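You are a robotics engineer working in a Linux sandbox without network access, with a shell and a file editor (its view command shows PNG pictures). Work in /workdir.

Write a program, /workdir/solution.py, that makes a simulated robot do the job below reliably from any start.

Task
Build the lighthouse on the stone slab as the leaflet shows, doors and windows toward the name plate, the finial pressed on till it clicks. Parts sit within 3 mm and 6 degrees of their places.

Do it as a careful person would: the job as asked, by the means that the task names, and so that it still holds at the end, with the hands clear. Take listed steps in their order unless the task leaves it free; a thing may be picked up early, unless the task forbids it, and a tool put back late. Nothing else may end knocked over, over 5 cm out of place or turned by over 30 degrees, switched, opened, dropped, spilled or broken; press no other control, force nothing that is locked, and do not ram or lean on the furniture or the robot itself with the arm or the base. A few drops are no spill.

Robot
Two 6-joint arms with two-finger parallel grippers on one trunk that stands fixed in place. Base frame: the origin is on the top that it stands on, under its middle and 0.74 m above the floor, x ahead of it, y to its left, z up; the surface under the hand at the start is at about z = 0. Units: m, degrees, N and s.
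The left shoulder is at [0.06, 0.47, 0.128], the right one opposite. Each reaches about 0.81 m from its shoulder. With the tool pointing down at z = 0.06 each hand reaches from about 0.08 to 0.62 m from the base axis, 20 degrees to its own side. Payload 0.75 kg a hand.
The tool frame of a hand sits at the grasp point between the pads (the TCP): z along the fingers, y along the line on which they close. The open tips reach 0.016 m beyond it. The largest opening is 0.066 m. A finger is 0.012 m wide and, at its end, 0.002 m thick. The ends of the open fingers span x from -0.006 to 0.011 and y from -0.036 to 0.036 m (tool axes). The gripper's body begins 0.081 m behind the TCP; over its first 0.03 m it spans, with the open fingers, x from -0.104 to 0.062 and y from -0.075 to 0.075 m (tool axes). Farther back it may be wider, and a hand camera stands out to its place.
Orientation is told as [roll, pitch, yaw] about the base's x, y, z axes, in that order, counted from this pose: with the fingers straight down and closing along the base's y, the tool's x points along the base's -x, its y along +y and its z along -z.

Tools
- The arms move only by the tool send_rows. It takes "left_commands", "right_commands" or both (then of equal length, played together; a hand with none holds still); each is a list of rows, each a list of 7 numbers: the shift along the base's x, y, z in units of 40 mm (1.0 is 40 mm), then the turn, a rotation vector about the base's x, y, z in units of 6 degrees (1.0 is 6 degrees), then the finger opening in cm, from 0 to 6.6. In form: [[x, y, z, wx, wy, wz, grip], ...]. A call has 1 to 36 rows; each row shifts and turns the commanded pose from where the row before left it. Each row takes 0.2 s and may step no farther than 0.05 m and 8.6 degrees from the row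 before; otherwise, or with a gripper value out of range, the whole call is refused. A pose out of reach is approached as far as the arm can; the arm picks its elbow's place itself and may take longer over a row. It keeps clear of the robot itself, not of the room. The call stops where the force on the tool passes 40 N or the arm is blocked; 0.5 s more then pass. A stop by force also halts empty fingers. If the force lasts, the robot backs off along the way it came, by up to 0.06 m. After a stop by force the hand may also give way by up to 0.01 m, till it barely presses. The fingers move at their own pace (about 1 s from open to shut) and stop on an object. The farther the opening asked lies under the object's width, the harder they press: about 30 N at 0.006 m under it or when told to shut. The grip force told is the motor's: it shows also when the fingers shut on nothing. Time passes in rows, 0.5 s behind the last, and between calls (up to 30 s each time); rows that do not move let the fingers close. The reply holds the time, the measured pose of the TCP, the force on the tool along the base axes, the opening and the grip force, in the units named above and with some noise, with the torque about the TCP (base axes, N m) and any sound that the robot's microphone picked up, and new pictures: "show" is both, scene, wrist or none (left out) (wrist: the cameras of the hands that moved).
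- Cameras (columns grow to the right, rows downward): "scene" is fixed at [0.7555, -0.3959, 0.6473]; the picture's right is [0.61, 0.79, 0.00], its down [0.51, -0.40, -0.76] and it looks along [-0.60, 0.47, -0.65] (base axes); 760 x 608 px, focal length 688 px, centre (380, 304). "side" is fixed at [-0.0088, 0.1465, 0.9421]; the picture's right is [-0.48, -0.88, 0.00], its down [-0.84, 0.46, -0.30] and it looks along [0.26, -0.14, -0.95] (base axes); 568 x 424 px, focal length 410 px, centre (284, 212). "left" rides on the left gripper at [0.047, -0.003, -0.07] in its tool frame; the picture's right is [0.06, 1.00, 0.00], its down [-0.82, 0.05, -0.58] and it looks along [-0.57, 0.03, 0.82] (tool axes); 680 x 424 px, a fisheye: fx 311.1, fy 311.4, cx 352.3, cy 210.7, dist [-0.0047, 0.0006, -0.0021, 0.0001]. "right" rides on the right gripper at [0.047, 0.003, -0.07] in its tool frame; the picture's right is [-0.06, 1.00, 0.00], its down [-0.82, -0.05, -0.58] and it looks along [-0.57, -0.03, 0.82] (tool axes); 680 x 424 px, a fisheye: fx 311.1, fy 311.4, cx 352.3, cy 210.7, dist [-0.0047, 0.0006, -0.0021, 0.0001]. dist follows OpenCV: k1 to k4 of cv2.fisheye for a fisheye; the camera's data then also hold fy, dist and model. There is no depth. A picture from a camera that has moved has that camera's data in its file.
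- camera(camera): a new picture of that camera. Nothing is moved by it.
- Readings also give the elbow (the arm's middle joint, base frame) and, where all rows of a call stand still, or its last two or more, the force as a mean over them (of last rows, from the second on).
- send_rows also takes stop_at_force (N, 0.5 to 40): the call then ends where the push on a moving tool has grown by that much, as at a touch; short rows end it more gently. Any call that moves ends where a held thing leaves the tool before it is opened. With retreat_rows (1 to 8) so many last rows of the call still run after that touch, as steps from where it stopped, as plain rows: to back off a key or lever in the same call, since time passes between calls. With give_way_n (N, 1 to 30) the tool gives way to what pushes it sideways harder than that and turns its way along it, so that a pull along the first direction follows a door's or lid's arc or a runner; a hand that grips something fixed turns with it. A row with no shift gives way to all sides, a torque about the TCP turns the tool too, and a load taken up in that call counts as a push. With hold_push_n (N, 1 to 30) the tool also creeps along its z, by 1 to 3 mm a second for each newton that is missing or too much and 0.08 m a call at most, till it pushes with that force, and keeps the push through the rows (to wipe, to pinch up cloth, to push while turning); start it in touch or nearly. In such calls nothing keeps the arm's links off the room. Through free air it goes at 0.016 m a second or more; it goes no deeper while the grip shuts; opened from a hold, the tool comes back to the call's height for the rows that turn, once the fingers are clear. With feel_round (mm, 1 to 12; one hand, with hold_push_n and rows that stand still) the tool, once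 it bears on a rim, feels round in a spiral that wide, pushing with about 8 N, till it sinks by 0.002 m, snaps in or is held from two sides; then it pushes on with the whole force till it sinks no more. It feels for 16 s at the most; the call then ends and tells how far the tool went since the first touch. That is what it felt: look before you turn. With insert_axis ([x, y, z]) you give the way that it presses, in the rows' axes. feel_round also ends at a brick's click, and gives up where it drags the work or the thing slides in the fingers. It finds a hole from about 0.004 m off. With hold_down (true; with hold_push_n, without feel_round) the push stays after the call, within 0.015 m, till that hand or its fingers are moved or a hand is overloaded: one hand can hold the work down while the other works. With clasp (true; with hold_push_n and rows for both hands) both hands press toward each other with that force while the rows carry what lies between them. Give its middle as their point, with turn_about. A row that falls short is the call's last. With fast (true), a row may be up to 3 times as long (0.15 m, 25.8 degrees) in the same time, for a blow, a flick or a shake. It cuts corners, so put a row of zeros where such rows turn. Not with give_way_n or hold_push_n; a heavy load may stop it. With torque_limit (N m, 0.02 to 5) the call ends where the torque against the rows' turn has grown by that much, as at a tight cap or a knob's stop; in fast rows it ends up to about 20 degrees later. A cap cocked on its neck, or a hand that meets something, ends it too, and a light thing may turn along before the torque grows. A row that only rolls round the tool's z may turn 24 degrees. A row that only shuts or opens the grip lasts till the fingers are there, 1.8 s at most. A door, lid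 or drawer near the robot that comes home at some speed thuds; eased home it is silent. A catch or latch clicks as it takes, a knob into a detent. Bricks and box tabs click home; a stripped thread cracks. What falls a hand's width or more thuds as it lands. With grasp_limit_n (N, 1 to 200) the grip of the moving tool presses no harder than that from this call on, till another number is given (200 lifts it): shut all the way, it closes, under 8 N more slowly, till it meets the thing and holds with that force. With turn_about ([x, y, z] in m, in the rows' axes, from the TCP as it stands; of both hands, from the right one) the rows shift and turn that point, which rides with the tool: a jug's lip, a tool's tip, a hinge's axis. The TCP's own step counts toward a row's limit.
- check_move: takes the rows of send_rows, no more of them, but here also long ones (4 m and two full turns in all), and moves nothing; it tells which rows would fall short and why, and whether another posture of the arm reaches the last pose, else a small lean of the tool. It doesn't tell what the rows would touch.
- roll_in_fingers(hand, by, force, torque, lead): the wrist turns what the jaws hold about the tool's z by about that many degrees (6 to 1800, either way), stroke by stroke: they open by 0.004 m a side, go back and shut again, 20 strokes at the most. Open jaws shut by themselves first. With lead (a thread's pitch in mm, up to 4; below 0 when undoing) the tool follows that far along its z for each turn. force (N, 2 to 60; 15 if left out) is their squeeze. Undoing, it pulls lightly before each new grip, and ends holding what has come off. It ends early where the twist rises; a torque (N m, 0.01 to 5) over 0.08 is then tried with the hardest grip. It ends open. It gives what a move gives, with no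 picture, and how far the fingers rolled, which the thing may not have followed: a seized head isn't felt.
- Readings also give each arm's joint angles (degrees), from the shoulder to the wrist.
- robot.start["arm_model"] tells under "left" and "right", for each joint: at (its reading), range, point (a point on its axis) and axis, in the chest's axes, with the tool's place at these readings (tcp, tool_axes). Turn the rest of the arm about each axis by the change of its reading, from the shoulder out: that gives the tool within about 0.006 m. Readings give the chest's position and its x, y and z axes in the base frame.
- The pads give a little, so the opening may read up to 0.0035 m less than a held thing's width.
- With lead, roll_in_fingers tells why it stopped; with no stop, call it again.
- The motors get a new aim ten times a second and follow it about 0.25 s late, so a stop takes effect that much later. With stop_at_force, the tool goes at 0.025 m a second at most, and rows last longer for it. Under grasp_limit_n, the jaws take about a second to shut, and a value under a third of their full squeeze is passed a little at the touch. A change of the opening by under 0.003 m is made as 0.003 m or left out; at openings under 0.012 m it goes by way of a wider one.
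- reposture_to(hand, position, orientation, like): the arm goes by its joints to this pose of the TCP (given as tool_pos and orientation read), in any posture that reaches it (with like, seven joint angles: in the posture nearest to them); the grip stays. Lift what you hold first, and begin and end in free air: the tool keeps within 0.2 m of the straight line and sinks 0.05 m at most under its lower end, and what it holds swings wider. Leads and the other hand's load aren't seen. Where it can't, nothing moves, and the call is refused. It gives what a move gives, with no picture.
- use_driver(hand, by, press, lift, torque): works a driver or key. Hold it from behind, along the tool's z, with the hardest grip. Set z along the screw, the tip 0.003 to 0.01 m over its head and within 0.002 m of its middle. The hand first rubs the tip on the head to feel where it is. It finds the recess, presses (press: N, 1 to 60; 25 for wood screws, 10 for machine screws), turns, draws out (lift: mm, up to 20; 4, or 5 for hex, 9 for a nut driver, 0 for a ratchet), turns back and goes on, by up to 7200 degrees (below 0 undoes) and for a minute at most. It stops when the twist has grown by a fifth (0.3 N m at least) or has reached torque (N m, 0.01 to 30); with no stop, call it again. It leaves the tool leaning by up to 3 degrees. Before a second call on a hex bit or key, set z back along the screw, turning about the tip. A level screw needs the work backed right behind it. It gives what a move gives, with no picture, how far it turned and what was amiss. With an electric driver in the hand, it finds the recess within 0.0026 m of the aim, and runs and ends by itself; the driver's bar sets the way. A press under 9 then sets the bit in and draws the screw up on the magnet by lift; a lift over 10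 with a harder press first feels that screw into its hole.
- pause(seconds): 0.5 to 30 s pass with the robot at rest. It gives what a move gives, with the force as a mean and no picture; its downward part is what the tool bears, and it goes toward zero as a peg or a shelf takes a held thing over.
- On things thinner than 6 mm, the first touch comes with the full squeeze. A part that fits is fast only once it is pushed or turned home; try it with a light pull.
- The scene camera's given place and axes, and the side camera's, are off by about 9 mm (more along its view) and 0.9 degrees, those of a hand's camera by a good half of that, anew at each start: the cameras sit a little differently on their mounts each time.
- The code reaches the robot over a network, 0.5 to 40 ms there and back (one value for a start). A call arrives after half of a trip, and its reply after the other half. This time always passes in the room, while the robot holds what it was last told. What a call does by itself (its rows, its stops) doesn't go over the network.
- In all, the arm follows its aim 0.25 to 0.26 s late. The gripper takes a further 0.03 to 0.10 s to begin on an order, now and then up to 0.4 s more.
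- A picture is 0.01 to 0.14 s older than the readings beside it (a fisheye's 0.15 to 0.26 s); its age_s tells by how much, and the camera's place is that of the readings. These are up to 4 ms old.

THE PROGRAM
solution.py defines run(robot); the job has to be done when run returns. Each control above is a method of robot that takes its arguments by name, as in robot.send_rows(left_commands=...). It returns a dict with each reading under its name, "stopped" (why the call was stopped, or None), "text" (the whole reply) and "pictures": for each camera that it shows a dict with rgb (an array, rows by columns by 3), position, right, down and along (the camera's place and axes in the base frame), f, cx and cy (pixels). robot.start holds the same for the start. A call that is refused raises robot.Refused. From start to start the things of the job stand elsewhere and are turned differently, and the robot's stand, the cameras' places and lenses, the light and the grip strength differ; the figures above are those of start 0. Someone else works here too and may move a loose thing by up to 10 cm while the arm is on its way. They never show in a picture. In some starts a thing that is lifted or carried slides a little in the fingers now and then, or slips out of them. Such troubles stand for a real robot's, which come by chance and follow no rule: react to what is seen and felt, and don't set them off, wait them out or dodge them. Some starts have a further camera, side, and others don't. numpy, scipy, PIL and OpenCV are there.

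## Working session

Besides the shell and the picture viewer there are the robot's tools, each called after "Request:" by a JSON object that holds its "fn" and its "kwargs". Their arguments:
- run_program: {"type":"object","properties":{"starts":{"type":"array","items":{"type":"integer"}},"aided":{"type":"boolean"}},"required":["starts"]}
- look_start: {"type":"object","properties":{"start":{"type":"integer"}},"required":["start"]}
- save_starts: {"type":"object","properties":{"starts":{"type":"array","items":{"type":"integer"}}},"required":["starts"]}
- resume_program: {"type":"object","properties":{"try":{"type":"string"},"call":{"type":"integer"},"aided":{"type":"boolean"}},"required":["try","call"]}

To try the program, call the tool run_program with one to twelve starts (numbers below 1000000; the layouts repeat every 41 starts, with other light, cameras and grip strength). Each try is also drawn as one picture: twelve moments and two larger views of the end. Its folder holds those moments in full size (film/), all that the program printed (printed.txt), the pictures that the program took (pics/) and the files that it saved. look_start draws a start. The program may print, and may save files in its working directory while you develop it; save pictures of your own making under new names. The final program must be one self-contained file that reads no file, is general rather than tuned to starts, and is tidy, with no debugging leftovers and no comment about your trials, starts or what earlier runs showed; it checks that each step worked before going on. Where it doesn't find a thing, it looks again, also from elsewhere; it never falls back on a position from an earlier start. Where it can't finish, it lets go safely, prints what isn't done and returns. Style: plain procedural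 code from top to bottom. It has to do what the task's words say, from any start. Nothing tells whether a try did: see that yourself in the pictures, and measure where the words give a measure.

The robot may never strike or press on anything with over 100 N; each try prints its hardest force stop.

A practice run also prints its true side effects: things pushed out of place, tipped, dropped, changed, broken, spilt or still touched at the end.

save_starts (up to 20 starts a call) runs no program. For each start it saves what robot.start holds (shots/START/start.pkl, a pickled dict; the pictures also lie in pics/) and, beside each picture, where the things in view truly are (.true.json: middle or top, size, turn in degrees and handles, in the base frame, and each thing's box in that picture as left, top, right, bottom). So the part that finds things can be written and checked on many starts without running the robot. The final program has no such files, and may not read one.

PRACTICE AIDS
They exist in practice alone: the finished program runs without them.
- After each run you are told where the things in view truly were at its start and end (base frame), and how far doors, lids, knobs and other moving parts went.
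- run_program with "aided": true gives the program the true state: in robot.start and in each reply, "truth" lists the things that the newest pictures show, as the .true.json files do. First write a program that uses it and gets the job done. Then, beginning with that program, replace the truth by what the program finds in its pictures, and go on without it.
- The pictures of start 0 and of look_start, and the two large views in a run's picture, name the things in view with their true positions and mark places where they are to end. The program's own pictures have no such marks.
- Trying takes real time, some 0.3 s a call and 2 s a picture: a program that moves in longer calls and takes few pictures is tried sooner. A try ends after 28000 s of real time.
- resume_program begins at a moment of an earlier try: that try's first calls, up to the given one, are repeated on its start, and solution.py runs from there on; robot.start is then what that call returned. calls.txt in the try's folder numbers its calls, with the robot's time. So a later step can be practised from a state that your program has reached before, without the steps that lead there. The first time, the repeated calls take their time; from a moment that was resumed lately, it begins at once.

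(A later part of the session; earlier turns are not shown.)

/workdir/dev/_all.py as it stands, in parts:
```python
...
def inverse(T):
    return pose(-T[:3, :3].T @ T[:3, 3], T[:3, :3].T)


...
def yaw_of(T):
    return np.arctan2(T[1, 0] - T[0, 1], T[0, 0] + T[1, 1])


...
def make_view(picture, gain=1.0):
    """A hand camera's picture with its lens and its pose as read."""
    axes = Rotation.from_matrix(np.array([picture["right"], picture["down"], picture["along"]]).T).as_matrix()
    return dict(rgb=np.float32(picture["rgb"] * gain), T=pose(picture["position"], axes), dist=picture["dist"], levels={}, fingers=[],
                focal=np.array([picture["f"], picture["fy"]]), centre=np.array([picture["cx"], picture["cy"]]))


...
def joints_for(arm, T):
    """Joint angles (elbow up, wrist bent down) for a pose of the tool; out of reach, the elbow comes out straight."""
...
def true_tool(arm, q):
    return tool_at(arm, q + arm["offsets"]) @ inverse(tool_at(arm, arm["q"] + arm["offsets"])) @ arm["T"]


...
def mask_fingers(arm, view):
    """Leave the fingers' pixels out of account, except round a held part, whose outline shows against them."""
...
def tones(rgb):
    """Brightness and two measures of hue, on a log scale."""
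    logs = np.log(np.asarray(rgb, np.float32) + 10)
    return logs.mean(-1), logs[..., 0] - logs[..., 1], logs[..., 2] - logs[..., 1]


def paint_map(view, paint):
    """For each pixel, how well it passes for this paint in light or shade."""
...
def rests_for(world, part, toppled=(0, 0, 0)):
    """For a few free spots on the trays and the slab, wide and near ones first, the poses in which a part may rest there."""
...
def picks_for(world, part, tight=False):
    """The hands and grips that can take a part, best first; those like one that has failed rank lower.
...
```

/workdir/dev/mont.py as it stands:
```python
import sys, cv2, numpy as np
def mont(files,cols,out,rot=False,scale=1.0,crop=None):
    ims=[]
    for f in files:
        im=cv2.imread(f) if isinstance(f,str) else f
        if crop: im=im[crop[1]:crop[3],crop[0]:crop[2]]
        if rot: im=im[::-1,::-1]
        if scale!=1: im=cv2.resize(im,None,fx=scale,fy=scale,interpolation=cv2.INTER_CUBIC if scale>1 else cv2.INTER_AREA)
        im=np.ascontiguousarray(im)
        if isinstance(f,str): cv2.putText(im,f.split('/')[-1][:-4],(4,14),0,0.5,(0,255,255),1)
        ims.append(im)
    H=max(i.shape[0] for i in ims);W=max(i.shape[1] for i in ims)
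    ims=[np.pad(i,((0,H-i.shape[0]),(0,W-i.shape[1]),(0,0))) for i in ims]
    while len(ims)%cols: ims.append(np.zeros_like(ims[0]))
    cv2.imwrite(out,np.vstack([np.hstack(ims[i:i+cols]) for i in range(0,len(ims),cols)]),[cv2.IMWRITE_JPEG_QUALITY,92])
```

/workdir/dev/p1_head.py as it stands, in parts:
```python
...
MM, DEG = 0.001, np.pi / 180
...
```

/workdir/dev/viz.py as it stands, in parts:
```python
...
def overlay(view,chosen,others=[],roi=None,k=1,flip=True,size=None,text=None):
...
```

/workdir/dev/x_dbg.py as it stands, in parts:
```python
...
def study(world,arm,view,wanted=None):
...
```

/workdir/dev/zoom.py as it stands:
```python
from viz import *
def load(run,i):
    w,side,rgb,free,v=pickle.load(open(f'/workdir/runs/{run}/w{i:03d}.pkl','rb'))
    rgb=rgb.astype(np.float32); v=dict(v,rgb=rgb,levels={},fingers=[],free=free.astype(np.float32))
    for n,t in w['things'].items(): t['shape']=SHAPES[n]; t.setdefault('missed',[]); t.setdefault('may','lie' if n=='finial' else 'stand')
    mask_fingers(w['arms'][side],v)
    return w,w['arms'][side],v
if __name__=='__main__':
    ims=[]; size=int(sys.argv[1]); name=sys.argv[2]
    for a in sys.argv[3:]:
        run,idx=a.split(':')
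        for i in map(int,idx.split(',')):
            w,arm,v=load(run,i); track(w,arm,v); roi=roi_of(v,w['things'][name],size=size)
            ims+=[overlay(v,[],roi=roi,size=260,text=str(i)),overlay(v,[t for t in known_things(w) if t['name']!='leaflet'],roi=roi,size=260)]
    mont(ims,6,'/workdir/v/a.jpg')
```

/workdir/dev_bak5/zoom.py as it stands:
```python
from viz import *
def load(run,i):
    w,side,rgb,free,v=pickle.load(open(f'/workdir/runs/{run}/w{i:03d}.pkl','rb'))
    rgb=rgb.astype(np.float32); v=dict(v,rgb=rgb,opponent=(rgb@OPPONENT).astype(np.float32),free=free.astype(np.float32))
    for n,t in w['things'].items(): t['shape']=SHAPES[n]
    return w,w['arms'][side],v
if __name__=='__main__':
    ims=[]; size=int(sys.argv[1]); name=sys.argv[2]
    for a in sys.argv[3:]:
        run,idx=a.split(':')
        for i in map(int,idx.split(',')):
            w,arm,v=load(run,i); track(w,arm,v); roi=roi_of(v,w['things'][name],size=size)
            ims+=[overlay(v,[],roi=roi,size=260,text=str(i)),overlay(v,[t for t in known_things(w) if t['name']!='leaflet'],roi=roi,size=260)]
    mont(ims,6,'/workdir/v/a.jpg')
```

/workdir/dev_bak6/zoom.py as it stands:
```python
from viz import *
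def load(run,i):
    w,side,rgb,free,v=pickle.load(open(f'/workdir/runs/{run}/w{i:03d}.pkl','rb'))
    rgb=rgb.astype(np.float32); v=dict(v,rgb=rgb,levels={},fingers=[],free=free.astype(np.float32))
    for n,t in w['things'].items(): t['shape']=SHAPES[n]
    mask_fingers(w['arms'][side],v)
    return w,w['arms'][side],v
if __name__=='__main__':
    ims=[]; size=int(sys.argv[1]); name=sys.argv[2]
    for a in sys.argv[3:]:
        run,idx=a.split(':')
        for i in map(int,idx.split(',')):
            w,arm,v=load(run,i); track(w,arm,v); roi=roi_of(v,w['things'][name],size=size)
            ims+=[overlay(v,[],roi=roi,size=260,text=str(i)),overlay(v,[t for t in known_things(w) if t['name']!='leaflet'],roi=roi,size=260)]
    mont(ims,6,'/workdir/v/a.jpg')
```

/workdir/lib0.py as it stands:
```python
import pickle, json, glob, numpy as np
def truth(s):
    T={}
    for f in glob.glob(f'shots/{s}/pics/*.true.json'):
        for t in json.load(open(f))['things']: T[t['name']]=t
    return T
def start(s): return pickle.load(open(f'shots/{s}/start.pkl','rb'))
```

```bash
cd /workdir && grep -v '^      s' runs/030_start7023/log.txt | cut -c1-170 | head -70; echo; grep -v '^      s' runs/030_start101/log.txt | cut -c1-170 | sed -n '/SURVEY/,$p' | head -70
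```

```text
    !! c 2 ['right SHORT: row 2 (row 2: joint 5 at its end (1 is at the shoulder); short by 0.018 m and 0.0 degrees)']
  travel None => True w66.0 q[ -33.   11.   68.  -28.   83. -124.] 0.1s
  travel None => True w66.0 q[ 33.  11.  69.  28.  82. 124.] 0.1s
    adopt slab 0.00>0.70 [444.1 -15.9  23. ] up1.0 err[-1.9  0.1 -0. ] tilt0
    adopt tray 0.00>0.62 [426.1 213.    7.5] up1.0 
    adopt other tray 0.00>0.51 [ 439.3 -235.1    7.5] up1.0 
    adopt roof 0.00>0.52 [490.6 261.4  20.5] up1.0 err[-2.4 -0.6 -0.5] tilt0
    adopt gallery 0.00>0.72 [368.5 148.6  16.3] up1.0 err[-2.5 -1.4 -0.7] tilt0
    adopt dome 0.00>0.75 [435.9 151.7  21.5] up1.0 err[-2.1 -1.3 -0.5] tilt0
    adopt life ring 0.00>0.64 [421.8 271.7   9.9] up1.0 err[-3.2 -0.3 -0.1] tilt0
  V0 l t31 c13 hand[ 0.1  0.1 -0.1 -0.  -0.  -0. ]  7.3s
    adopt narrow red drum 0.00>0.73 [ 391.3 -187.6   27. ] up1.0 err[-0.7 -0.6 -0. ] tilt0
    adopt door drum 0.00>0.63 [ 386.2 -282.6   27. ] up1.0 err[-0.8 -1.6  0. ] tilt0
    adopt window drum 0.00>0.53 [ 491.3 -288.4   27. ] up1.0 err[-0.7 -1.4  0. ] tilt0
  V1 r t31 c13 hand[-0.2 -0.1  0.2 -0.   0.1 -0.1]  5.8s
  travel None => True w66.0 q[  9.   1.  72.   1. 108.   7.] 0.1s
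  travel None => True w66.0 q[-46.  14.  88.   1.  77. -45.] 0.1s
    adopt cottage 0.00>0.44 [497.4 165.5  21. ] up1.0 err[-2.6 -1.5 -0. ] tilt0
    adopt lamp 0.00>0.60 [356.  210.6  18.5] up1.0 err[-3.  -1.4 -0.5] tilt0
    adopt finial 0.00>0.66 [397.4 210.3  12.2] up0.0 err[-2.6 -1.7  0.2] tilt88
  V2 l t73 c18 hand[-2.   2.6 -2.2 -0.3  0.7 -0.1]  7.1s
  look_at None => None  7.4s
  travel None => True w66.0 q[-10.   1.  72.   1. 108.  -9.] 0.1s
  travel None => True w66.0 q[42. 12. 91.  1. 76. 39.] 0.1s
    adopt wide red drum 0.00>0.61 [ 495.  -194.2   27. ] up1.0 err[-2.  -2.2 -0. ] tilt0
  V3 r t94 c23 hand[-1.7 -1.2 -0.3  0.5  0.2 -0.1]  4.7s
  look_at None => None  5.0s
  survey None => None  47.3s
  travel None => True w66.0 q[42. 12. 90. -0. 77. 40.] 0.0s
  V4 r t101 c26 hand[-0.2 -0.1 -0.1 -0.  -0.  -0.1]  4.2s
  look_at None => None  4.3s
  travel None => True w66.0 q[  9.   1.  72.   0. 108.   7.] 0.0s
  travel None => True w66.0 q[-46.  15.  87.   2.  78. -45.] 0.0s
  V5 l t119 c31 hand[ 0.   0.5 -0.1 -0.1  0.  -0. ]  4.4s
  look_at None => None  4.6s
  travel None => True w66.0 q[-66.  35.  65.  13.  69. -48.] 0.0s
    adopt lantern 0.00>0.42 [357.7 266.   22.9] up1.0 err[-2.3 -1.  -0.1] tilt0
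  V6 l t130 c35 hand[ 0.3 -1.7 -0.3  0.  -0.1 -0. ]  3.7s
  look_at None => None  3.8s
SURVEY   leaflet [-2. -1.] 0.5;
  travel None => True w66.0 q[-47.  31.  77.  14.  64. -54.] 0.0s
  V7 l t138 c38 hand[ 1.2 -0.1 -0.2  0.   0.  -0. ]  0.9s
  look_at None => None  1.1s
  travel None => True w66.0 q[-29.  54.  33.   2.  94. 108.] 0.1s
  V8 l t150 c43 hand[-0.3  0.7  0.6 -0.1 -0.   0. ]  1.7s
  look_at None => None  1.8s
  travel None => True w66.0 q[-22.  35.  71. -13.  70.  70.] 0.1s
    !! MOVED roof [493. 262.  21.] [487. 232.  21.] tilt 0 since V 8
  V9 l t159 c46 hand[ 1.  -0.1 -0.  -0.1 -0.  -0.1]  1.7s
  look_at None => None  1.9s
  travel None => True w66.0 q[ -50.   56.   35.   17.   92. -102.] 0.1s
  V10 l t174 c51 hand[ 1.8 -0.2  0.1  0.  -0.1 -0.2]  0.9s
  look_at None => None  1.1s
  next_move cottage => None  1.1s
  carry cottage => False  1.1s
  travel cottage => True w66.0 q[-10.   0.  72.   1. 108. -10.] 0.1s

SURVEY  !! leaflet [  81. -105.] 32.5;
  travel None => True w65.9 q[ 82.  16. 100. -18.  62.  90.] 0.1s
  V11 r t191 c53 hand[-0.7 -1.1  0.9  0.   0.3  0.2]  0.6s
  look_at None => None  0.7s
  next_move cottage => ('right', np.float64(5.92), 'tilt', 30)  0.2s
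PLAN cottage right 5.9 pick 30 place 30 w56 open66 to [311.3  42.   24.3] 
  travel cottage => True w65.9 q[  49.   39.   72.   21.   89. -135.] 0.2s
  V12 r t206 c58 hand[ 0.1  1.  -1.4  0.2  0.2 -0.1] part[ 1.1  0.3 -0.1  0.   0.  -0.2] 0.68/306 base 0.00/0 err[-1.  -3.  -0.1] tilt0 yaw-1  3.3s
  V13 r t213 c63 hand[ 0.  -0.1  0.1  0.  -0.   0. ] part[ 0.  -0.  -0.   0.   0.  -0.1] 0.57/374 base 0.00/0 err[-1.  -3.  -0.1] tilt0 yaw-1  0.3s
  close_on cottage => True  3.9s
  V14 r t221 c73 hand[ 0.  -0.   0.1 -0.   0.   0. ] part[-0.   0.   0.   0.2  0.1 -0.1] 0.58/370 base 0.00/0 err[-1.8 -3.   0.1] tilt2 yaw-1  1.0s
    !! TESTDROP cottage [295.9 -25.7  78.7]
    !! DROPPED cottage 0.0
  travel cottage => False w0.0 q[ 54.  41.  63.  25.  73. -85.] 0.1s
  fit_in cottage => False w0.0 q[ 54.  41.  63.  25.  73. -85.] 0.1s
  V15 r t234 c80 hand[ 0.1  0.  -0.   0.   0.   0. ]  10.4s
  see_on_seat cottage => None w65.9 q[ 54.  41.  56.  24.  81. -81.] 11.2s
  carry cottage => True  16.5s
  travel cottage => True w65.9 q[76. 34. 60. -1. 85. 76.] 0.1s
  V16 r t253 c83 hand[ 1.6  1.2  0.7 -0.1  0.4 -0.1]  8.5s
  look_at cottage => None  8.7s
  travel cottage => True w65.9 q[65.  8. 95. -1. 75. 64.] 0.0s
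  V17 r t267 c86 hand[-0.3 -1.1 -0.2  0.   0.   0. ]  10.4s
  look_at cottage => None  10.5s
  travel cottage => True w65.9 q[ 10.   1.  72.   0. 106.  10.] 0.1s
  travel cottage => True w65.9 q[-46. -13. 115.  -4.  82. -57.] 0.1s
  V18 l t294 c90 hand[-0.7  1.5 -0.9  0.1 -0.4 -0. ]  10.6s
  look_at cottage => None  10.9s
  travel cottage => True w65.9 q[-64.  26.  70.  -4.  87. -75.] 0.1s
    adopt cottage 0.00>0.39 [746.8 300.6  29.8] up0.1 err[386.8 335.6  13.8] tilt0
  V19 l t312 c94 hand[ 0.8 -0.6  0.5  0.1  0.3 -0.1] part[453.5 309.9 -50.9 -20.1 -94.5 -85.6] 0.22/168 base 0.63/488 err[386.8 335.6  13.8] tilt0 yaw-93  11.4s
  look_at cottage => None  11.6s
  next_move cottage => None  1.4s
  carry cottage => False  1.4s
  travel cottage => True w65.9 q[ -7.  -0.  72.  -4. 112. -18.] 0.1s
```

```bash
cd /workdir/dev && export OMP_NUM_THREADS=1 && cat mv.py; grep -v '^      s' ../runs/030_start101/log.txt | cut -c1-150 | grep -v 'travel\|look_at' | head -36; python3 - <<'E'
from zoom import *
w,arm,v=load('030_start7023',10)
study(w,arm,v)
p=w['things']['cottage']
print(p['T'],p['faced'],yaw_of(p['T'])/DEG)
picks=picks_for(w,p); print(len(picks),[(k['arm']['side'],round(k['merit'],1),round(np.arctan2(-k['grip'][2,0],-k['grip'][2,2])/DEG),round(k['width']*1e3)) for k in picks])
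print([len(r) for r in rests_for(w,p)])
E
python3 mv.py 030_start101 14-19
```

```text
import sys,glob; sys.path.insert(0,'/workdir/dev')
from mont import mont
run=sys.argv[1]; idx=[]
for a in sys.argv[2:]:
    if '-' in a: idx+=range(int(a.split('-')[0]),int(a.split('-')[1])+1)
    else: idx.append(int(a))
f=[x for i in idx for x in glob.glob(f'/workdir/runs/{run}/v{i:03d}.jpg')]
mont(f,3 if len(f)>4 else 2,'/workdir/v/a.jpg',crop=(80,0,600,424))
    adopt slab 0.00>0.64 [362.4  90.   23. ] up1.0 err[18.4 10.   0. ] tilt0
    adopt tray 0.00>0.66 [322.6 318.3   7.5] up1.0 
    adopt other tray 0.00>0.62 [ 326.7 -168.3    7.5] up1.0 
    adopt wide red drum 0.00>0.71 [262.7 266.8  27. ] up1.0 err[ 2.7  2.8 -0. ] tilt0
    adopt narrow red drum 0.00>0.69 [367.8 260.2  27. ] up1.0 err[ 2.8  1.2 -0. ] tilt0
    adopt door drum 0.00>0.68 [373.4 355.   27. ] up1.0 err[4.4 1.  0. ] tilt0
    adopt window drum 0.00>0.69 [268.5 361.6  27. ] up1.0 err[4.5 2.6 0. ] tilt0
    adopt gallery 0.00>0.56 [ 390.1 -110.7   16.3] up1.0 err[-1.9  1.3 -0.7] tilt0
  V0 l t26 c13 hand[ 0.   0.2  0.3  0.  -0.2 -0. ]  9.0s
    adopt roof 0.00>0.74 [ 257.8 -211.6   20.5] up1.0 err[-4.2  3.4 -0.5] tilt0
    adopt dome 0.00>0.74 [ 322.6 -107.3   21.5] up1.0 err[-2.4  2.7 -0.5] tilt0
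    adopt cottage 0.00>0.63 [ 259.  -116.2   21. ] up1.0 err[-3.   3.8  0. ] tilt0
    adopt life ring 0.00>0.63 [ 325.3 -228.     9.9] up1.0 err[-4.7  2.  -0.1] tilt0
  V1 r t26 c13 hand[ 0.1 -0.1 -0.2  0.1  0.1 -0. ]  6.8s
  V2 l t72 c17 hand[ 0.8 -4.3 -0.3  0.4 -0.8 -0.6]  3.1s
    adopt lantern 0.00>0.44 [ 390.2 -237.    22.9] up1.0 err[-4.8 -7.  -0.1] tilt0
  V3 r t92 c22 hand[-1.8 -7.6 -1.3  0.1  2.4 -0.7]  3.2s
  survey None => None  41.8s
    adopt finial 0.00>0.41 [ 392.3 -184.1   12.2] up0.0 err[  76.3 -133.1    5.2] tilt88
  V4 r t97 c25 hand[ 0.2  0.  -0.1 -0.   0.1  0. ]  3.4s
  V5 l t116 c29 hand[ 0.1 -0.3 -0.2 -0.  -0.1 -0. ]  2.1s
  V6 l t126 c32 hand[-0.7  0.8  1.6 -0.1  0.3  0.1]  2.4s
    adopt finial 0.41>0.61 [315.8 -55.3   7.1] up0.0 err[-0.2 -4.3  0.1] tilt88
  V7 l t137 c36 hand[-2.  -1.1 -0.5  0.5  0.  -0. ]  3.3s
  V8 l t151 c40 hand[ 0.9 -0.4  1.4  0.4 -0.1 -0. ]  1.4s
  V9 l t160 c44 hand[ 0.1  0.4 -0.1 -0.2  0.  -0. ]  2.1s
    adopt lamp 0.00>0.50 [ 397.6 -181.5   18.5] up1.0 err[-2.4 -6.5 -0.5] tilt0
  V10 r t178 c49 hand[-3.3 -3.5  0.1  1.  -0.7  0. ]  2.3s
SURVEY  !! leaflet [  81. -105.] 32.5;
  V11 r t191 c53 hand[-0.7 -1.1  0.9  0.   0.3  0.2]  0.6s
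  next_move cottage => ('right', np.float64(5.92), 'tilt', 30)  0.2s
PLAN cottage right 5.9 pick 30 place 30 w56 open66 to [311.3  42.   24.3] 
  V12 r t206 c58 hand[ 0.1  1.  -1.4  0.2  0.2 -0.1] part[ 1.1  0.3 -0.1  0.   0.  -0.2] 0.68/306 base 0.00/0 err[-1.  -3.  -0.1] tilt0 yaw-1  3.3s
  V13 r t213 c63 hand[ 0.  -0.1  0.1  0.  -0.   0. ] part[ 0.  -0.  -0.   0.   0.  -0.1] 0.57/374 base 0.00/0 err[-1.  -3.  -0.1] tilt0 yaw-1  0.3s
  close_on cottage => True  3.9s
  V14 r t221 c73 hand[ 0.  -0.   0.1 -0.   0.   0. ] part[-0.   0.   0.   0.2  0.1 -0.1] 0.58/370 base 0.00/0 err[-1.8 -3.   0.1] tilt2 yaw-1  1.0s
[[ 0.1  1.   0.   0.5]
 [-1.   0.1  0.   0.2]
 [-0.  -0.   1.   0. ]
 [ 0.   0.   0.   1. ]] False -86.19150385151273
14 [('left', np.float64(3.0), 30, 56), ('left', np.float64(3.0), 30, 40), ('left', np.float64(2.9), 20, 56), ('left', np.float64(2.9), 40, 56), ('left', np.float64(2.9), 20, 40), ('left', np.float64(2.9), 10, 56), ('left', np.float64(2.9), 10, 40), ('left', np.float64(2.8), 0, 56), ('left', np.float64(2.8), 0, 56), ('left', np.float64(2.8), 0, 40), ('left', np.float64(2.8), 0, 40), ('left', np.float64(2.8), 40, 40), ('left', np.float64(2.7), 10, 40), ('left', np.float64(2.6), 10, 56)]
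[12]
```

View /workdir/v/a.jpg

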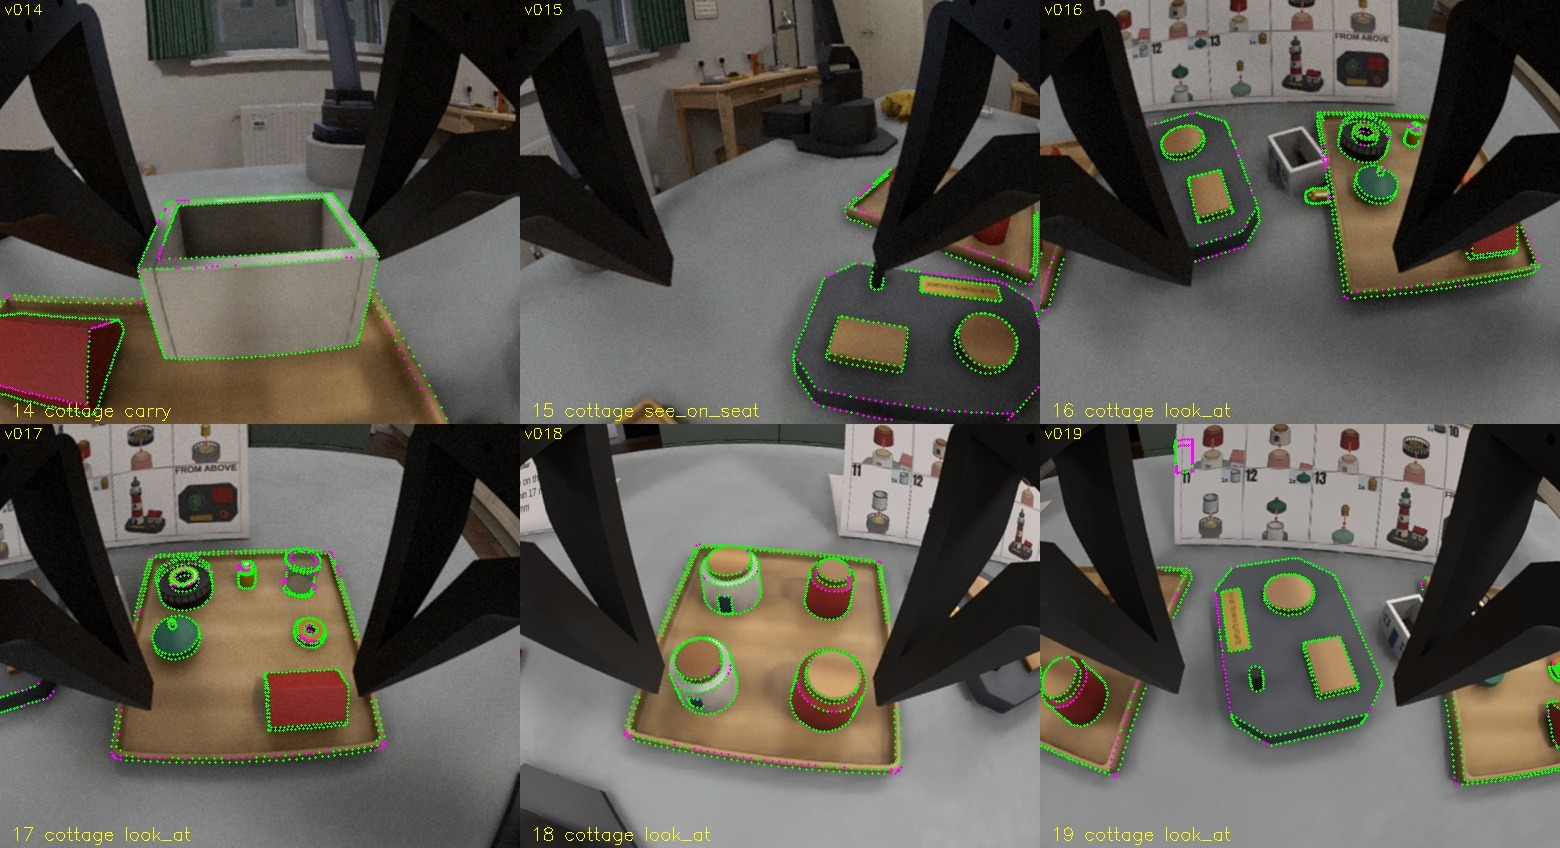

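```bash
cd /workdir && grep -v '^      s' runs/030_start9015/log.txt | grep -v 'travel.*True\|look_at\|^  V.*[^]] [0-9.]*s$' | sed 's/  */ /g; s/hand\[.*\[.LOST/LOST/' | sed -n '/SURVEY/,$p' | grep -v 'next_move.*tilt\|carry.*True\|see_on_seat\|close_on.*True\|DROPPED\|travel\|fit_in.*False w0' | cut -c1-125 | head -120
```

```text
SURVEY leaflet [ 3. -3.] -1.0;
PLAN cottage right 5.9 pick 30 place 30 w56 open66 to [342.5 11.6 24. ] 
 !! TESTDROP cottage [302.1 -32.3 95.3]
 adopt cottage 0.00>0.64 [ 256.6 -104. 21. ] up1.0 err[ 0.6 -2. -0. ] tilt180
PLAN cottage right 5.2 pick -35 place 55 w56 open61 to [ 325.2 -164.8 24.9] detour up-1.0>0.0
 set_down cottage => None w65.4 q[ 75. 29. 106. -63. 65. 129.] 15.6s
PLAN cottage right 5.5 pick -35 place 55 w56 open61 to [ 249.3 -110. 5.2] detour up-0.0>1.0
 set_down cottage => None w65.4 q[ 86. 16. 126. -90. 42. 132.] 16.5s
PLAN cottage right 5.9 pick 30 place 30 w40 open50 to [342.7 10.5 24.2] 
 !! SLID cottage [ 0.1 -0.3 -3.9 -0.2 -0.2 -0.4]
 !! SLID cottage [ 0.3 10.2 -13.5 9.8 -0.5 -0.2]
 fit_in cottage => True w39.1 q[ 56. 43. 65. 14. 55. -37.] 7.8s
PLAN roof right 5.8 pick 30 place 30 w60 open66 to [342.5 11.3 48.5] 
 !! TESTDROP roof [ 297.4 -115.1 82.1]
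 !! MOVED dome [ 312. -105. 22.] [ 319. -100. 22.] tilt 0 since V 30
 !! MOVED finial [ 292. -151. 12.] [ 287. -154. 12.] tilt 85 since V 30
 adopt roof 0.00>0.59 [ 237.4 -134.1 17.9] up-0.8 err[-0.6 -2.1 -0.1] tilt145
PLAN roof right 5.5 pick -20 place 34 w60 open66 to [ 247.3 -212.9 28.1] detour up-0.8>0.0
 !! SLID roof [ 1.7 -0.2 -3.5 0.6 -3.1 0.6]
 adopt roof 0.72>0.57 [ 280.2 -211.9 17.7] up-0.8 err[-1.8 -0.9 -0.3] tilt145
 set_down roof => None w66.1 q[ 72. 6. 121. -38. 50. 97.] 13.1s
PLAN roof right 5.4 pick -20 place 36 w60 open66 to [ 323.4 -167.9 27.7] detour up-0.8>0.0
 set_down roof => None w66.1 q[ 65. 18. 109. -45. 47. 96.] 11.4s
PLAN roof right 4.5 pick 30 place -62 w60 open66 to [341.6 12.7 47.9] 
 adopt roof 0.71>0.49 [ 339.2 -168.7 28.1] up0.0 err[-0.8 -1.7 0.1] tilt90
 fit_in roof => True w59.3 q[ 79. 52. 69. -70. 68. -63.] 5.3s
PLAN life ring right 5.7 pick 30 place 30 w29 open39 to [282.7 10.5 24.2] 
 fit_in life ring => True w27.7 q[ 76. 51. 58. -31. 73. 103.] 5.0s
PLAN door drum left 6.0 pick 30 place 30 w58 open66 to [329.3 94.3 24.3] 
 !! TESTDROP door drum [359.5 280.5 79.9]
 adopt door drum 0.00>0.58 [320.3 355.4 27. ] up-1.0 err[ 3.3 -1.6 0. ] tilt180
PLAN door drum left 5.2 pick -40 place 47 w58 open66 to [388.7 336.1 33.7] detour up-1.0>-0.1
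 V65 l t880 c455 LOST door drum'] 1.6s
 set_down door drum => None w63.8 q[ 0. 32. 95. -43. 85. 137.] 8.8s
PLAN door drum left 5.1 pick -30 place 63 w58 open66 to [331.4 94.2 24.4] 
 fit_in door drum => True w54.3 q[ -34. 31. 114. -104. 51. 143.] 6.4s
PLAN door drum left 6.0 pick 30 place 30 w58 open66 to [331.6 93.3 24.5] 
 fit_in door drum => True w54.7 q[-44. 27. 97. -35. 41. 71.] 6.7s
PLAN wide red drum left 6.0 pick 30 place 30 w53 open63 to [329.6 94.3 60.6] 
 !! TESTDROP wide red drum [315.2 124.1 102.6]
 adopt wide red drum 0.00>0.63 [270.4 250. 30.7] up-0.1 err[ 3.4 -1. -0.3] tilt93
PLAN wide red drum left 5.0 pick -25 place 68 w53 open63 to [329.7 94. 60.4] 
 fit_in wide red drum => True w50.2 q[ -33. 28. 114. -104. 55. 142.] 5.3s
PLAN window drum left 6.0 pick 30 place 30 w50 open60 to [330.6 95.2 96.6] 
 !! TESTDROP window drum [307.7 196.9 140. ]
 !! c 672 ['heard: thud']
 adopt narrow red drum 0.00>0.64 [390.8 263.9 27. ] up1.0 err[ 3.8 -3.1 -0. ] tilt0
 adopt window drum 0.00>0.39 [352.5 337. 30. ] up-0.1 err[ 3.5 -3. 1. ] tilt93
 !! MOVED narrow red drum [367. 252. 27.] [387. 267. 27.] tilt 0 since V 99
PLAN window drum left 5.1 pick -25 place 69 w50 open60 to [330.3 95.1 96.6] 
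 fit_in window drum => False w46.4 q[ -42. 10. 121. -125. 31. 139.] 1.6s
 set_down window drum => None w66.1 q[-41. 18. 105. 23. 72. 54.] 7.3s
PLAN window drum left 5.1 pick -25 place 69 w50 open60 to [330.4 95.2 96.6] 
 fit_in window drum => False w46.4 q[ -41. 10. 120. -121. 33. 136.] 1.6s
 set_down window drum => None w66.1 q[-40. 18. 104. 22. 73. 56.] 7.0s
PLAN window drum left 5.0 pick -25 place 69 w50 open60 to [330.4 95.2 96.6] 
 fit_in window drum => False w46.0 q[ -42. 9. 120. -122. 31. 136.] 1.5s
 set_down window drum => None w66.1 q[-41. 17. 106. 23. 71. 53.] 7.5s
PLAN window drum left 5.0 pick -25 place 69 w50 open60 to [330.3 95.2 96.7] 
 fit_in window drum => False w46.4 q[ -41. 10. 120. -120. 33. 136.] 1.7s
 set_down window drum => None w66.1 q[-41. 18. 104. 23. 73. 57.] 7.4s
PLAN window drum left 5.1 pick -25 place 69 w50 open60 to [330.5 95.2 96.7] 
 fit_in window drum => False w46.4 q[ -43. 9. 120. -122. 31. 137.] 1.3s
 set_down window drum => None w66.1 q[-41. 17. 106. 22. 73. 55.] 5.9s
PLAN window drum left 5.1 pick -25 place 69 w50 open60 to [330.6 95.1 96.7] 
 fit_in window drum => False w46.4 q[ -44. 9. 121. -130. 29. 143.] 1.3s
 set_down window drum => None w66.1 q[-42. 16. 107. 23. 71. 52.] 7.6s
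PLAN window drum left 5.2 pick -25 place 69 w50 open60 to [330.5 95.1 96.7] 
 fit_in window drum => True w46.0 q[ -39. 17. 121. -123. 41. 145.] 4.6s
PLAN window drum left 6.0 pick 30 place 30 w50 open60 to [330.2 94.4 96.8] 
 fit_in window drum => True w46.7 q[-55. 16. 98. 6. 38. -11.] 5.6s
PLAN narrow red drum left 6.0 pick 30 place 30 w45 open55 to [328.5 96.6 133. ] 
 !! TESTDROP narrow red drum [345.9 130.4 176. ]
 !! c 1028 ['heard: thud']
 adopt narrow red drum 0.00>0.64 [483.1 3.5 21.7] up-0.1 err[ 1.1 -2.5 -0.3] tilt93
PLAN narrow red drum right 5.6 pick 30 place 30 w45 open55 to [ 302.9 -203.3 27.3] detour up-0.1>-0.1
 !! MOVED leaflet [598. 17. 133.] [602. 18. 133.] tilt 0 since V 157
 V159 r t1852 c1069 LOST narrow red drum'] 1.9s
 set_down narrow red drum => None w66.1 q[ 61. 12. 114. -37. 46. 88.] 6.4s
PLAN narrow red drum right 5.1 pick -25 place 69 w45 open55 to [328.7 93.9 132.5] 
 fit_in narrow red drum => True w42.2 q[ 81. 50. 59. -77. 60. 103.] 3.5s
PLAN gallery right 5.7 pick 40 place 40 w56 open66 to [328.4 94.6 168.4] 
 fit_in gallery => True w55.5 q[ 58. 43. 48. 25. 55. -38.] 6.5s
PLAN lamp right 5.7 pick 40 place 40 w18 open28 to [327.7 94.7 181. ] 
 !! TESTDROP lamp [ 394.5 -164.7 171.1]
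 adopt lamp 0.00>0.60 [ 383.4 -189.2 14. ] up0.0 err[-1.6 -3.2 0. ] tilt90
PLAN lamp right 5.3 pick 30 place 29 w18 open23 to [ 372.6 -117.6 13.5] detour up0.0>0.0
 set_down lamp => None w65.7 q[ 59. 48. 61. -25. 88. 126.] 5.0s
PLAN lamp right 5.0 pick -30 place 57 w18 open28 to [327.9 94.4 181. ] 
 fit_in lamp => True w16.7 q[ 80. 49. 45. -59. 66. 83.] 3.3s
PLAN lantern right 5.8 pick 40 place 40 w36 open46 to [328.3 94.9 181. ] 
 fit_in lantern => True w33.8 q[66. 40. 49. -5. 51. 10.] 10.2s
PLAN dome left 5.7 pick 30 place 30 w42 open52 to [328.3 95. 209.3] 
 fit_in dome => True w40.7 q[-59. 13. 81. 15. 62. -33.] 5.1s
PLAN finial right 5.1 pick -35 place 51 w14 open24 to [327.4 96.8 236.3] 
 !! TESTDROP finial [ 320.6 -132.9 302.2]
 !! c 1426 ['heard: thud']
 !! c 1428 ['right SHORT: row 2 (row 2: joint 5 at its end (1 is at the shoulder); short by 0.006 m and 0.0 degrees)']
 adopt finial 0.00>0.41 [272.4 57.2 31.2] up0.0 err[-50.6 101.2 24.2] tilt85
PLAN finial right 5.2 pick 40 place 40 w21 open31 to [ 356.5 -137.4 11.5] detour up0.0>0.0
 V211 r t2435 c1439 LOST finial'] 4.6s
 close_on finial => False 4.8s
PLAN finial right 5.3 pick 40 place 40 w21 open31 to [ 359.8 -138.6 11.3] detour up-0.0>0.0
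 V213 r t2459 c1446 LOST finial'] 4.8s
 close_on finial => False 4.9s
PLAN finial right 5.3 pick 40 place 40 w21 open31 to [ 359.7 -139.1 11.2] detour up-0.0>0.0
 V215 r t2483 c1453 LOST finial'] 5.1s
 close_on finial => False 5.2s
PLAN finial right 5.2 pick 40 place 40 w21 open31 to [ 359.8 -139.3 11.1] detour up-0.0>0.0
 V218 r t2518 c1466 LOST finial'] 4.6s
 close_on finial => False 14.4s
PLAN finial right 4.9 pick 40 place 40 w21 open31 to [ 360.6 -140.2 11.1] detour up-0.0>0.0
 V221 r t2554 c1483 LOST finial'] 4.7s
 close_on finial => False 14.3s
PLAN finial right 4.6 pick -25 place -22 w14 open24 to [ 361.7 -140.8 11. ] detour up0.0>0.0
 V224 r t2601 c1499 LOST finial'] 3.6s
 close_on finial => False 11.3s
PLAN finial right 4.3 pick -35 place -35 w21 open31 to [ 358.5 -140.4 11.4] detour up0.0>0.0
 close_on finial => False 12.7s
PLAN finial right 5.1 pick 45 place 45 w14 open19 to [ 358.1 -139.7 11.4] detour up-0.0>0.0
```

```bash
cd /workdir && grep -v '^      s' runs/030_start9015/log.txt | sed 's/  */ /g' | sed -n '/ V104 /,/ V107 /p;/ V209 /,/ V215 /p;/ V226 /,$p' | grep -v 'look_at' | sed 's/hand\[[^]]*\]//; s/part\[[^]]*\]//' | cut -c1-150; cd dev; python3 mv.py 030_start9015 105 106 209 211 212 227
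```

```text
 V104 l t1285 c700   0.39/196 base 0.00/0 REL[-0.2 0.3 37.6 -0. 0.5 -1.6] err[ 2.1 -1.5 -0.8] tilt1 yaw-9 1.2s
 fit_in window drum => False w46.4 q[ -42. 10. 121. -125. 31. 139.] 1.6s
 travel window drum => True w46.4 q[-38. 17. 104. 21. 73. 57.] 0.3s
 V105 l t1298 c705   0.63/159 base 0.00/0 err[ 4. -2.1 0.1] tilt93 yaw76 0.9s
 V106 l t1308 c716   0.63/158 base 0.00/0 err[ 4.4 -1.8 1. ] tilt93 yaw89 5.9s
 set_down window drum => None w66.1 q[-41. 18. 105. 23. 72. 54.] 7.3s
 carry window drum => True 18.1s
 next_move window drum => ('left', np.float64(5.07), 'tilt', 69) 1.1s
PLAN window drum left 5.1 pick -25 place 69 w50 open60 to [330.4 95.2 96.6] 
 travel window drum => True w66.1 q[-40. 18. 102. 21. 76. 57.] 0.0s
 V107 l t1317 c719   0.64/144 base 0.00/0 err[ 4.2 -1.7 1. ] tilt93 yaw89 5.7s
 V209 r t2394 c1431  2.7s
 see_on_seat finial => None w66.1 q[ 68. 41. 21. -36. 126. -70.] 3.8s
 carry finial => True 14.7s
 travel finial => True w66.1 q[67. 16. 86. -0. 80. 69.] 0.1s
 adopt finial 0.00>0.41 [272.4 57.2 31.2] up0.0 err[-50.6 101.2 24.2] tilt85
 V210 r t2410 c1435   0.45/58 base 0.00/0 err[-50.6 101.2 24.2] tilt85 2.7s
 next_move finial => ('right', np.float64(5.21), 'tilt', 40) 13.0s
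PLAN finial right 5.2 pick 40 place 40 w21 open31 to [ 356.5 -137.4 11.5] detour up0.0>0.0
 travel finial => True w66.1 q[ 84. 57. 41. -39. 86. 100.] 0.1s
 V211 r t2435 c1439   0.16/48 base 0.00/0 err[-50.3 101.2 24.2] tilt85 ['LOST finial'] 4.6s
 close_on finial => False 4.8s
 carry finial => True 17.7s
 travel finial => True w66.1 q[ 80. 51. 32. 0. 100. 82.] 0.0s
 V212 r t2444 c1442   0.44/48 base 0.00/0 err[-52. 100.8 23.9] tilt85 2.9s
 next_move finial => ('right', np.float64(5.27), 'tilt', -140) 6.1s
PLAN finial right 5.3 pick 40 place 40 w21 open31 to [ 359.8 -138.6 11.3] detour up-0.0>0.0
 travel finial => True w66.1 q[ 84. 56. 43. -40. 84. 100.] 0.1s
 V213 r t2459 c1446   0.16/47 base 0.00/0 err[-51.8 100.8 23.9] tilt85 ['LOST finial'] 4.8s
 close_on finial => False 4.9s
 carry finial => True 11.1s
 travel finial => True w66.1 q[80. 51. 33. -0. 99. 82.] 0.1s
 V214 r t2468 c1449   0.44/48 base 0.00/0 err[-52.1 100.8 23.8] tilt85 2.9s
 next_move finial => ('right', np.float64(5.26), 'tilt', -140) 6.3s
PLAN finial right 5.3 pick 40 place 40 w21 open31 to [ 359.7 -139.1 11.2] detour up-0.0>0.0
 travel finial => True w66.1 q[ 84. 56. 44. -40. 83. 100.] 0.1s
 V215 r t2483 c1453   0.15/47 base 0.00/0 err[-52.1 100.8 23.8] tilt85 ['LOST finial'] 5.1s
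 V226 r t2636 c1509   0.40/53 base 0.00/0 err[-49.5 100.1 23.3] tilt85 4.0s
 V227 r t2646 c1516   0.28/45 base 0.00/0 err[-49.3 100.2 23.1] tilt85 3.3s
 V228 r t2658 c1524   0.36/48 base 0.00/0 err[-49.2 100.3 23. ] tilt85 3.6s
 close_on finial => False 12.7s
 carry finial => True 19.3s
 next_move finial => ('right', np.float64(5.07), 'tilt', 135) 10.4s
PLAN finial right 5.1 pick 45 place 45 w14 open19 to [ 358.1 -139.7 11.4] detour up-0.0>0.0
 travel finial => True w66.1 q[ 60. 31. 90. 46. 26. -60.] 0.1s
 V229 r t2682 c1528   0.19/50 base 0.00/0 err[-49.5 100.2 22.9] tilt85 3.8s
 V230 r t2693 c1535   0.18/55 base 0.00/0 err[-49.4 100.3 23.1] tilt85 3.9s
 V231 r t2706 c1545   0.18/49 base 0.00/0 err[-49.2 102.4 23.3] tilt85 3.8s
 close_on finial => False 12.0s
 carry finial => True 22.4s
 next_move finial => ('right', np.float64(4.61), 'tilt', 134) 17.3s
PLAN finial right 4.6 pick 45 place 44 w14 open19 to [ 358.3 -139.4 11.4] detour up0.0>0.0
 travel finial => True w66.1 q[ 60. 30. 90. 45. 27. -60.] 0.0s
 V232 r t2729 c1548   0.17/51 base 0.00/0 err[-49.5 101.9 23.3] tilt85 4.1s
 V233 r t2740 c1555   0.16/61 base 0.00/0 err[-49.5 101.9 23.3] tilt85 ['LOST finial'] 3.8s
 V234 r t2749 c1560   0.17/48 base 0.00/0 err[-49.3 102.8 23.4] tilt85 4.7s
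 close_on finial => False 13.0s
 carry finial => True 30.4s
 travel finial => True w66.1 q[ 10. 1. 71. -0. 109. 13.] 0.1s
```

View /workdir/v/a.jpg

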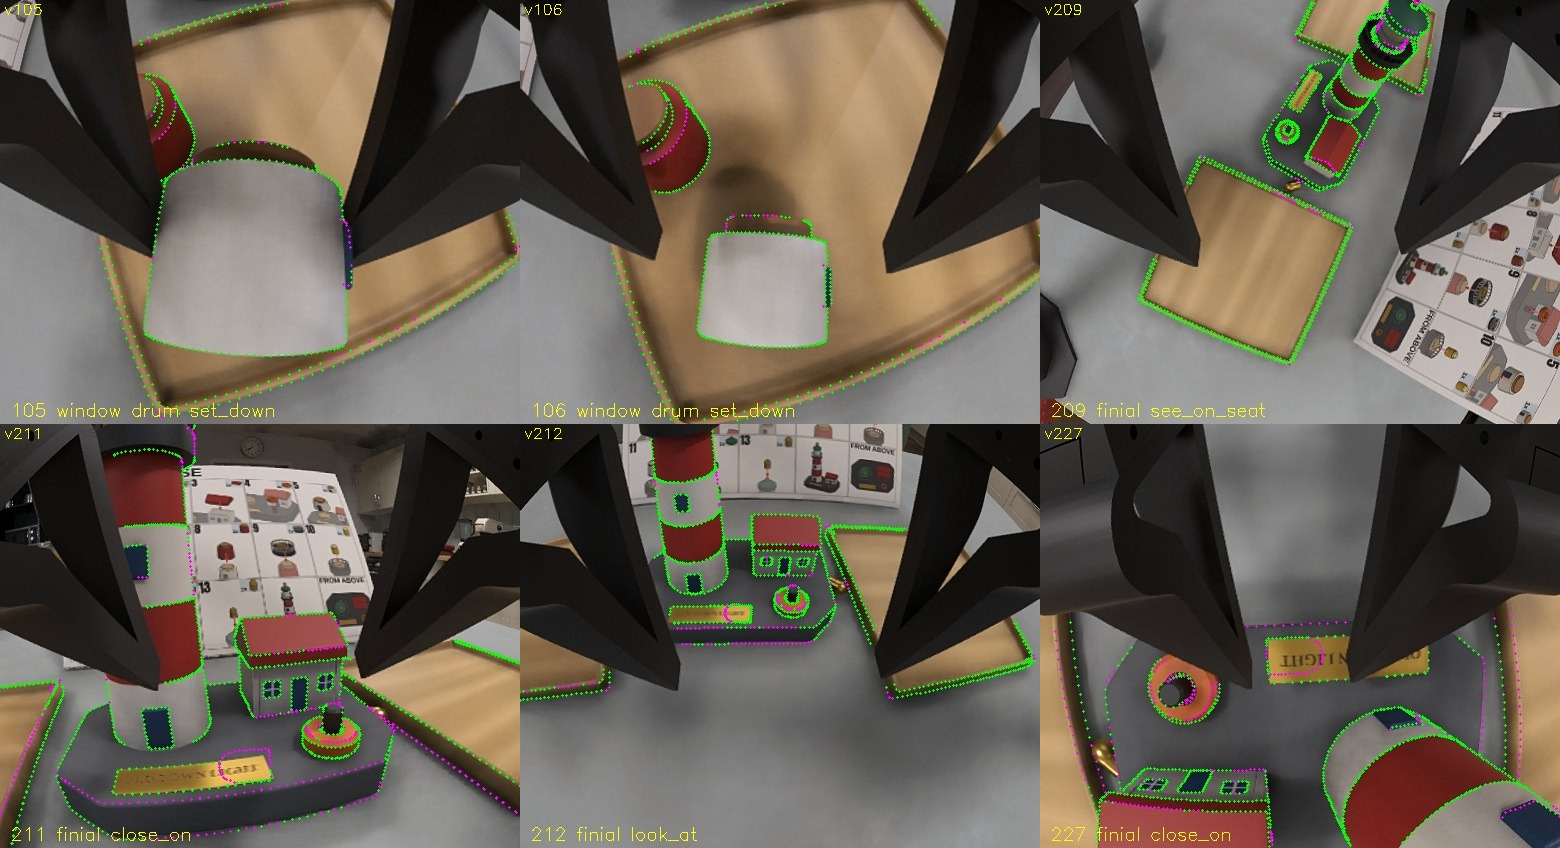

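```bash
cd /workdir/dev && export OMP_NUM_THREADS=1 && ls ../runs/030_start101/pics | head -14 | tr '\n' ' '; cat > t_leaf.py <<'E'
from zoom import *
import _all,sys,glob,time,json; sys.path.insert(0,'/workdir')
import os; os.chdir('/workdir')
import lib0
def survey_views(r):
    w,_,v1=load(r,1); _,_,v0=load(r,0); out=[]
    for side in ('left','right'):
        arm=w['arms'][side]
        fs=sorted(glob.glob(f'runs/{r}/pics/*_{side}.png')); fs=[f for f in fs if '/000_' not in f]
        js=[json.load(open(f[:-4]+'.json')) for f in fs[:2]]
        vs=[make_view(dict(j,rgb=cv2.imread(f)[...,::-1]),arm['gain']) for j,f in zip(js,fs)]
        tool=vs[0]['T']@inverse(vs[1]['T'])@arm['tool']; v=vs[0]
        v['T']=arm['T']@arm['mount']; mask_fingers(arm,v); v['T']=true_tool(arm,joints_for(arm,tool))@arm['mount']
        out.append((arm,v))
    v0['T']=w['arms']['left']['T']@w['arms']['left']['mount']
    w['things']['leaflet']['known']=False
    return w,out+[(w['arms']['left'],v0),(w['arms']['right'],v1)]
RUNS=[d.split('/')[1] for d in sorted(glob.glob('runs/02[3478]_start*')+glob.glob('runs/03*_start*')) if os.path.exists(d+'/w001.pkl')]
def busy(view):
    light=cv2.GaussianBlur(tones(view['rgb'])[0],(0,0),1)
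    return cv2.blur(np.abs(light-cv2.GaussianBlur(light,(0,0),3)).clip(0,.05),(21,21))
if __name__=='__main__':
    ims=[]
    for r in ('030_start101','028_start12'):
        w,views=survey_views(r)
        for arm,v in views[1::2]:
            p=np.tanh(8 * (paint_map(v, "paper") - paint_map(v, "table"))) - paint_map(v, "tray")
            g=lambda x: np.uint8(np.repeat((x*v['free']).clip(0,255)[::-1,::-1,None],3,2))
            ims+=[overlay(v,[]),g(128+127*cv2.blur(p,(9,9))),g(busy(v)*255/.04)]
    mont([cv2.resize(i,None,fx=.7,fy=.7) for i in ims],3,'/workdir/v/a.jpg')
E
python3 t_leaf.py
```

```text
000_left.json 000_left.png 000_right.json 000_right.png 000_scene.json 000_scene.png 000_side.json 000_side.png 004_left.json 004_left.png 006_right.json 006_right.png 013_left.json 013_left.png 
```

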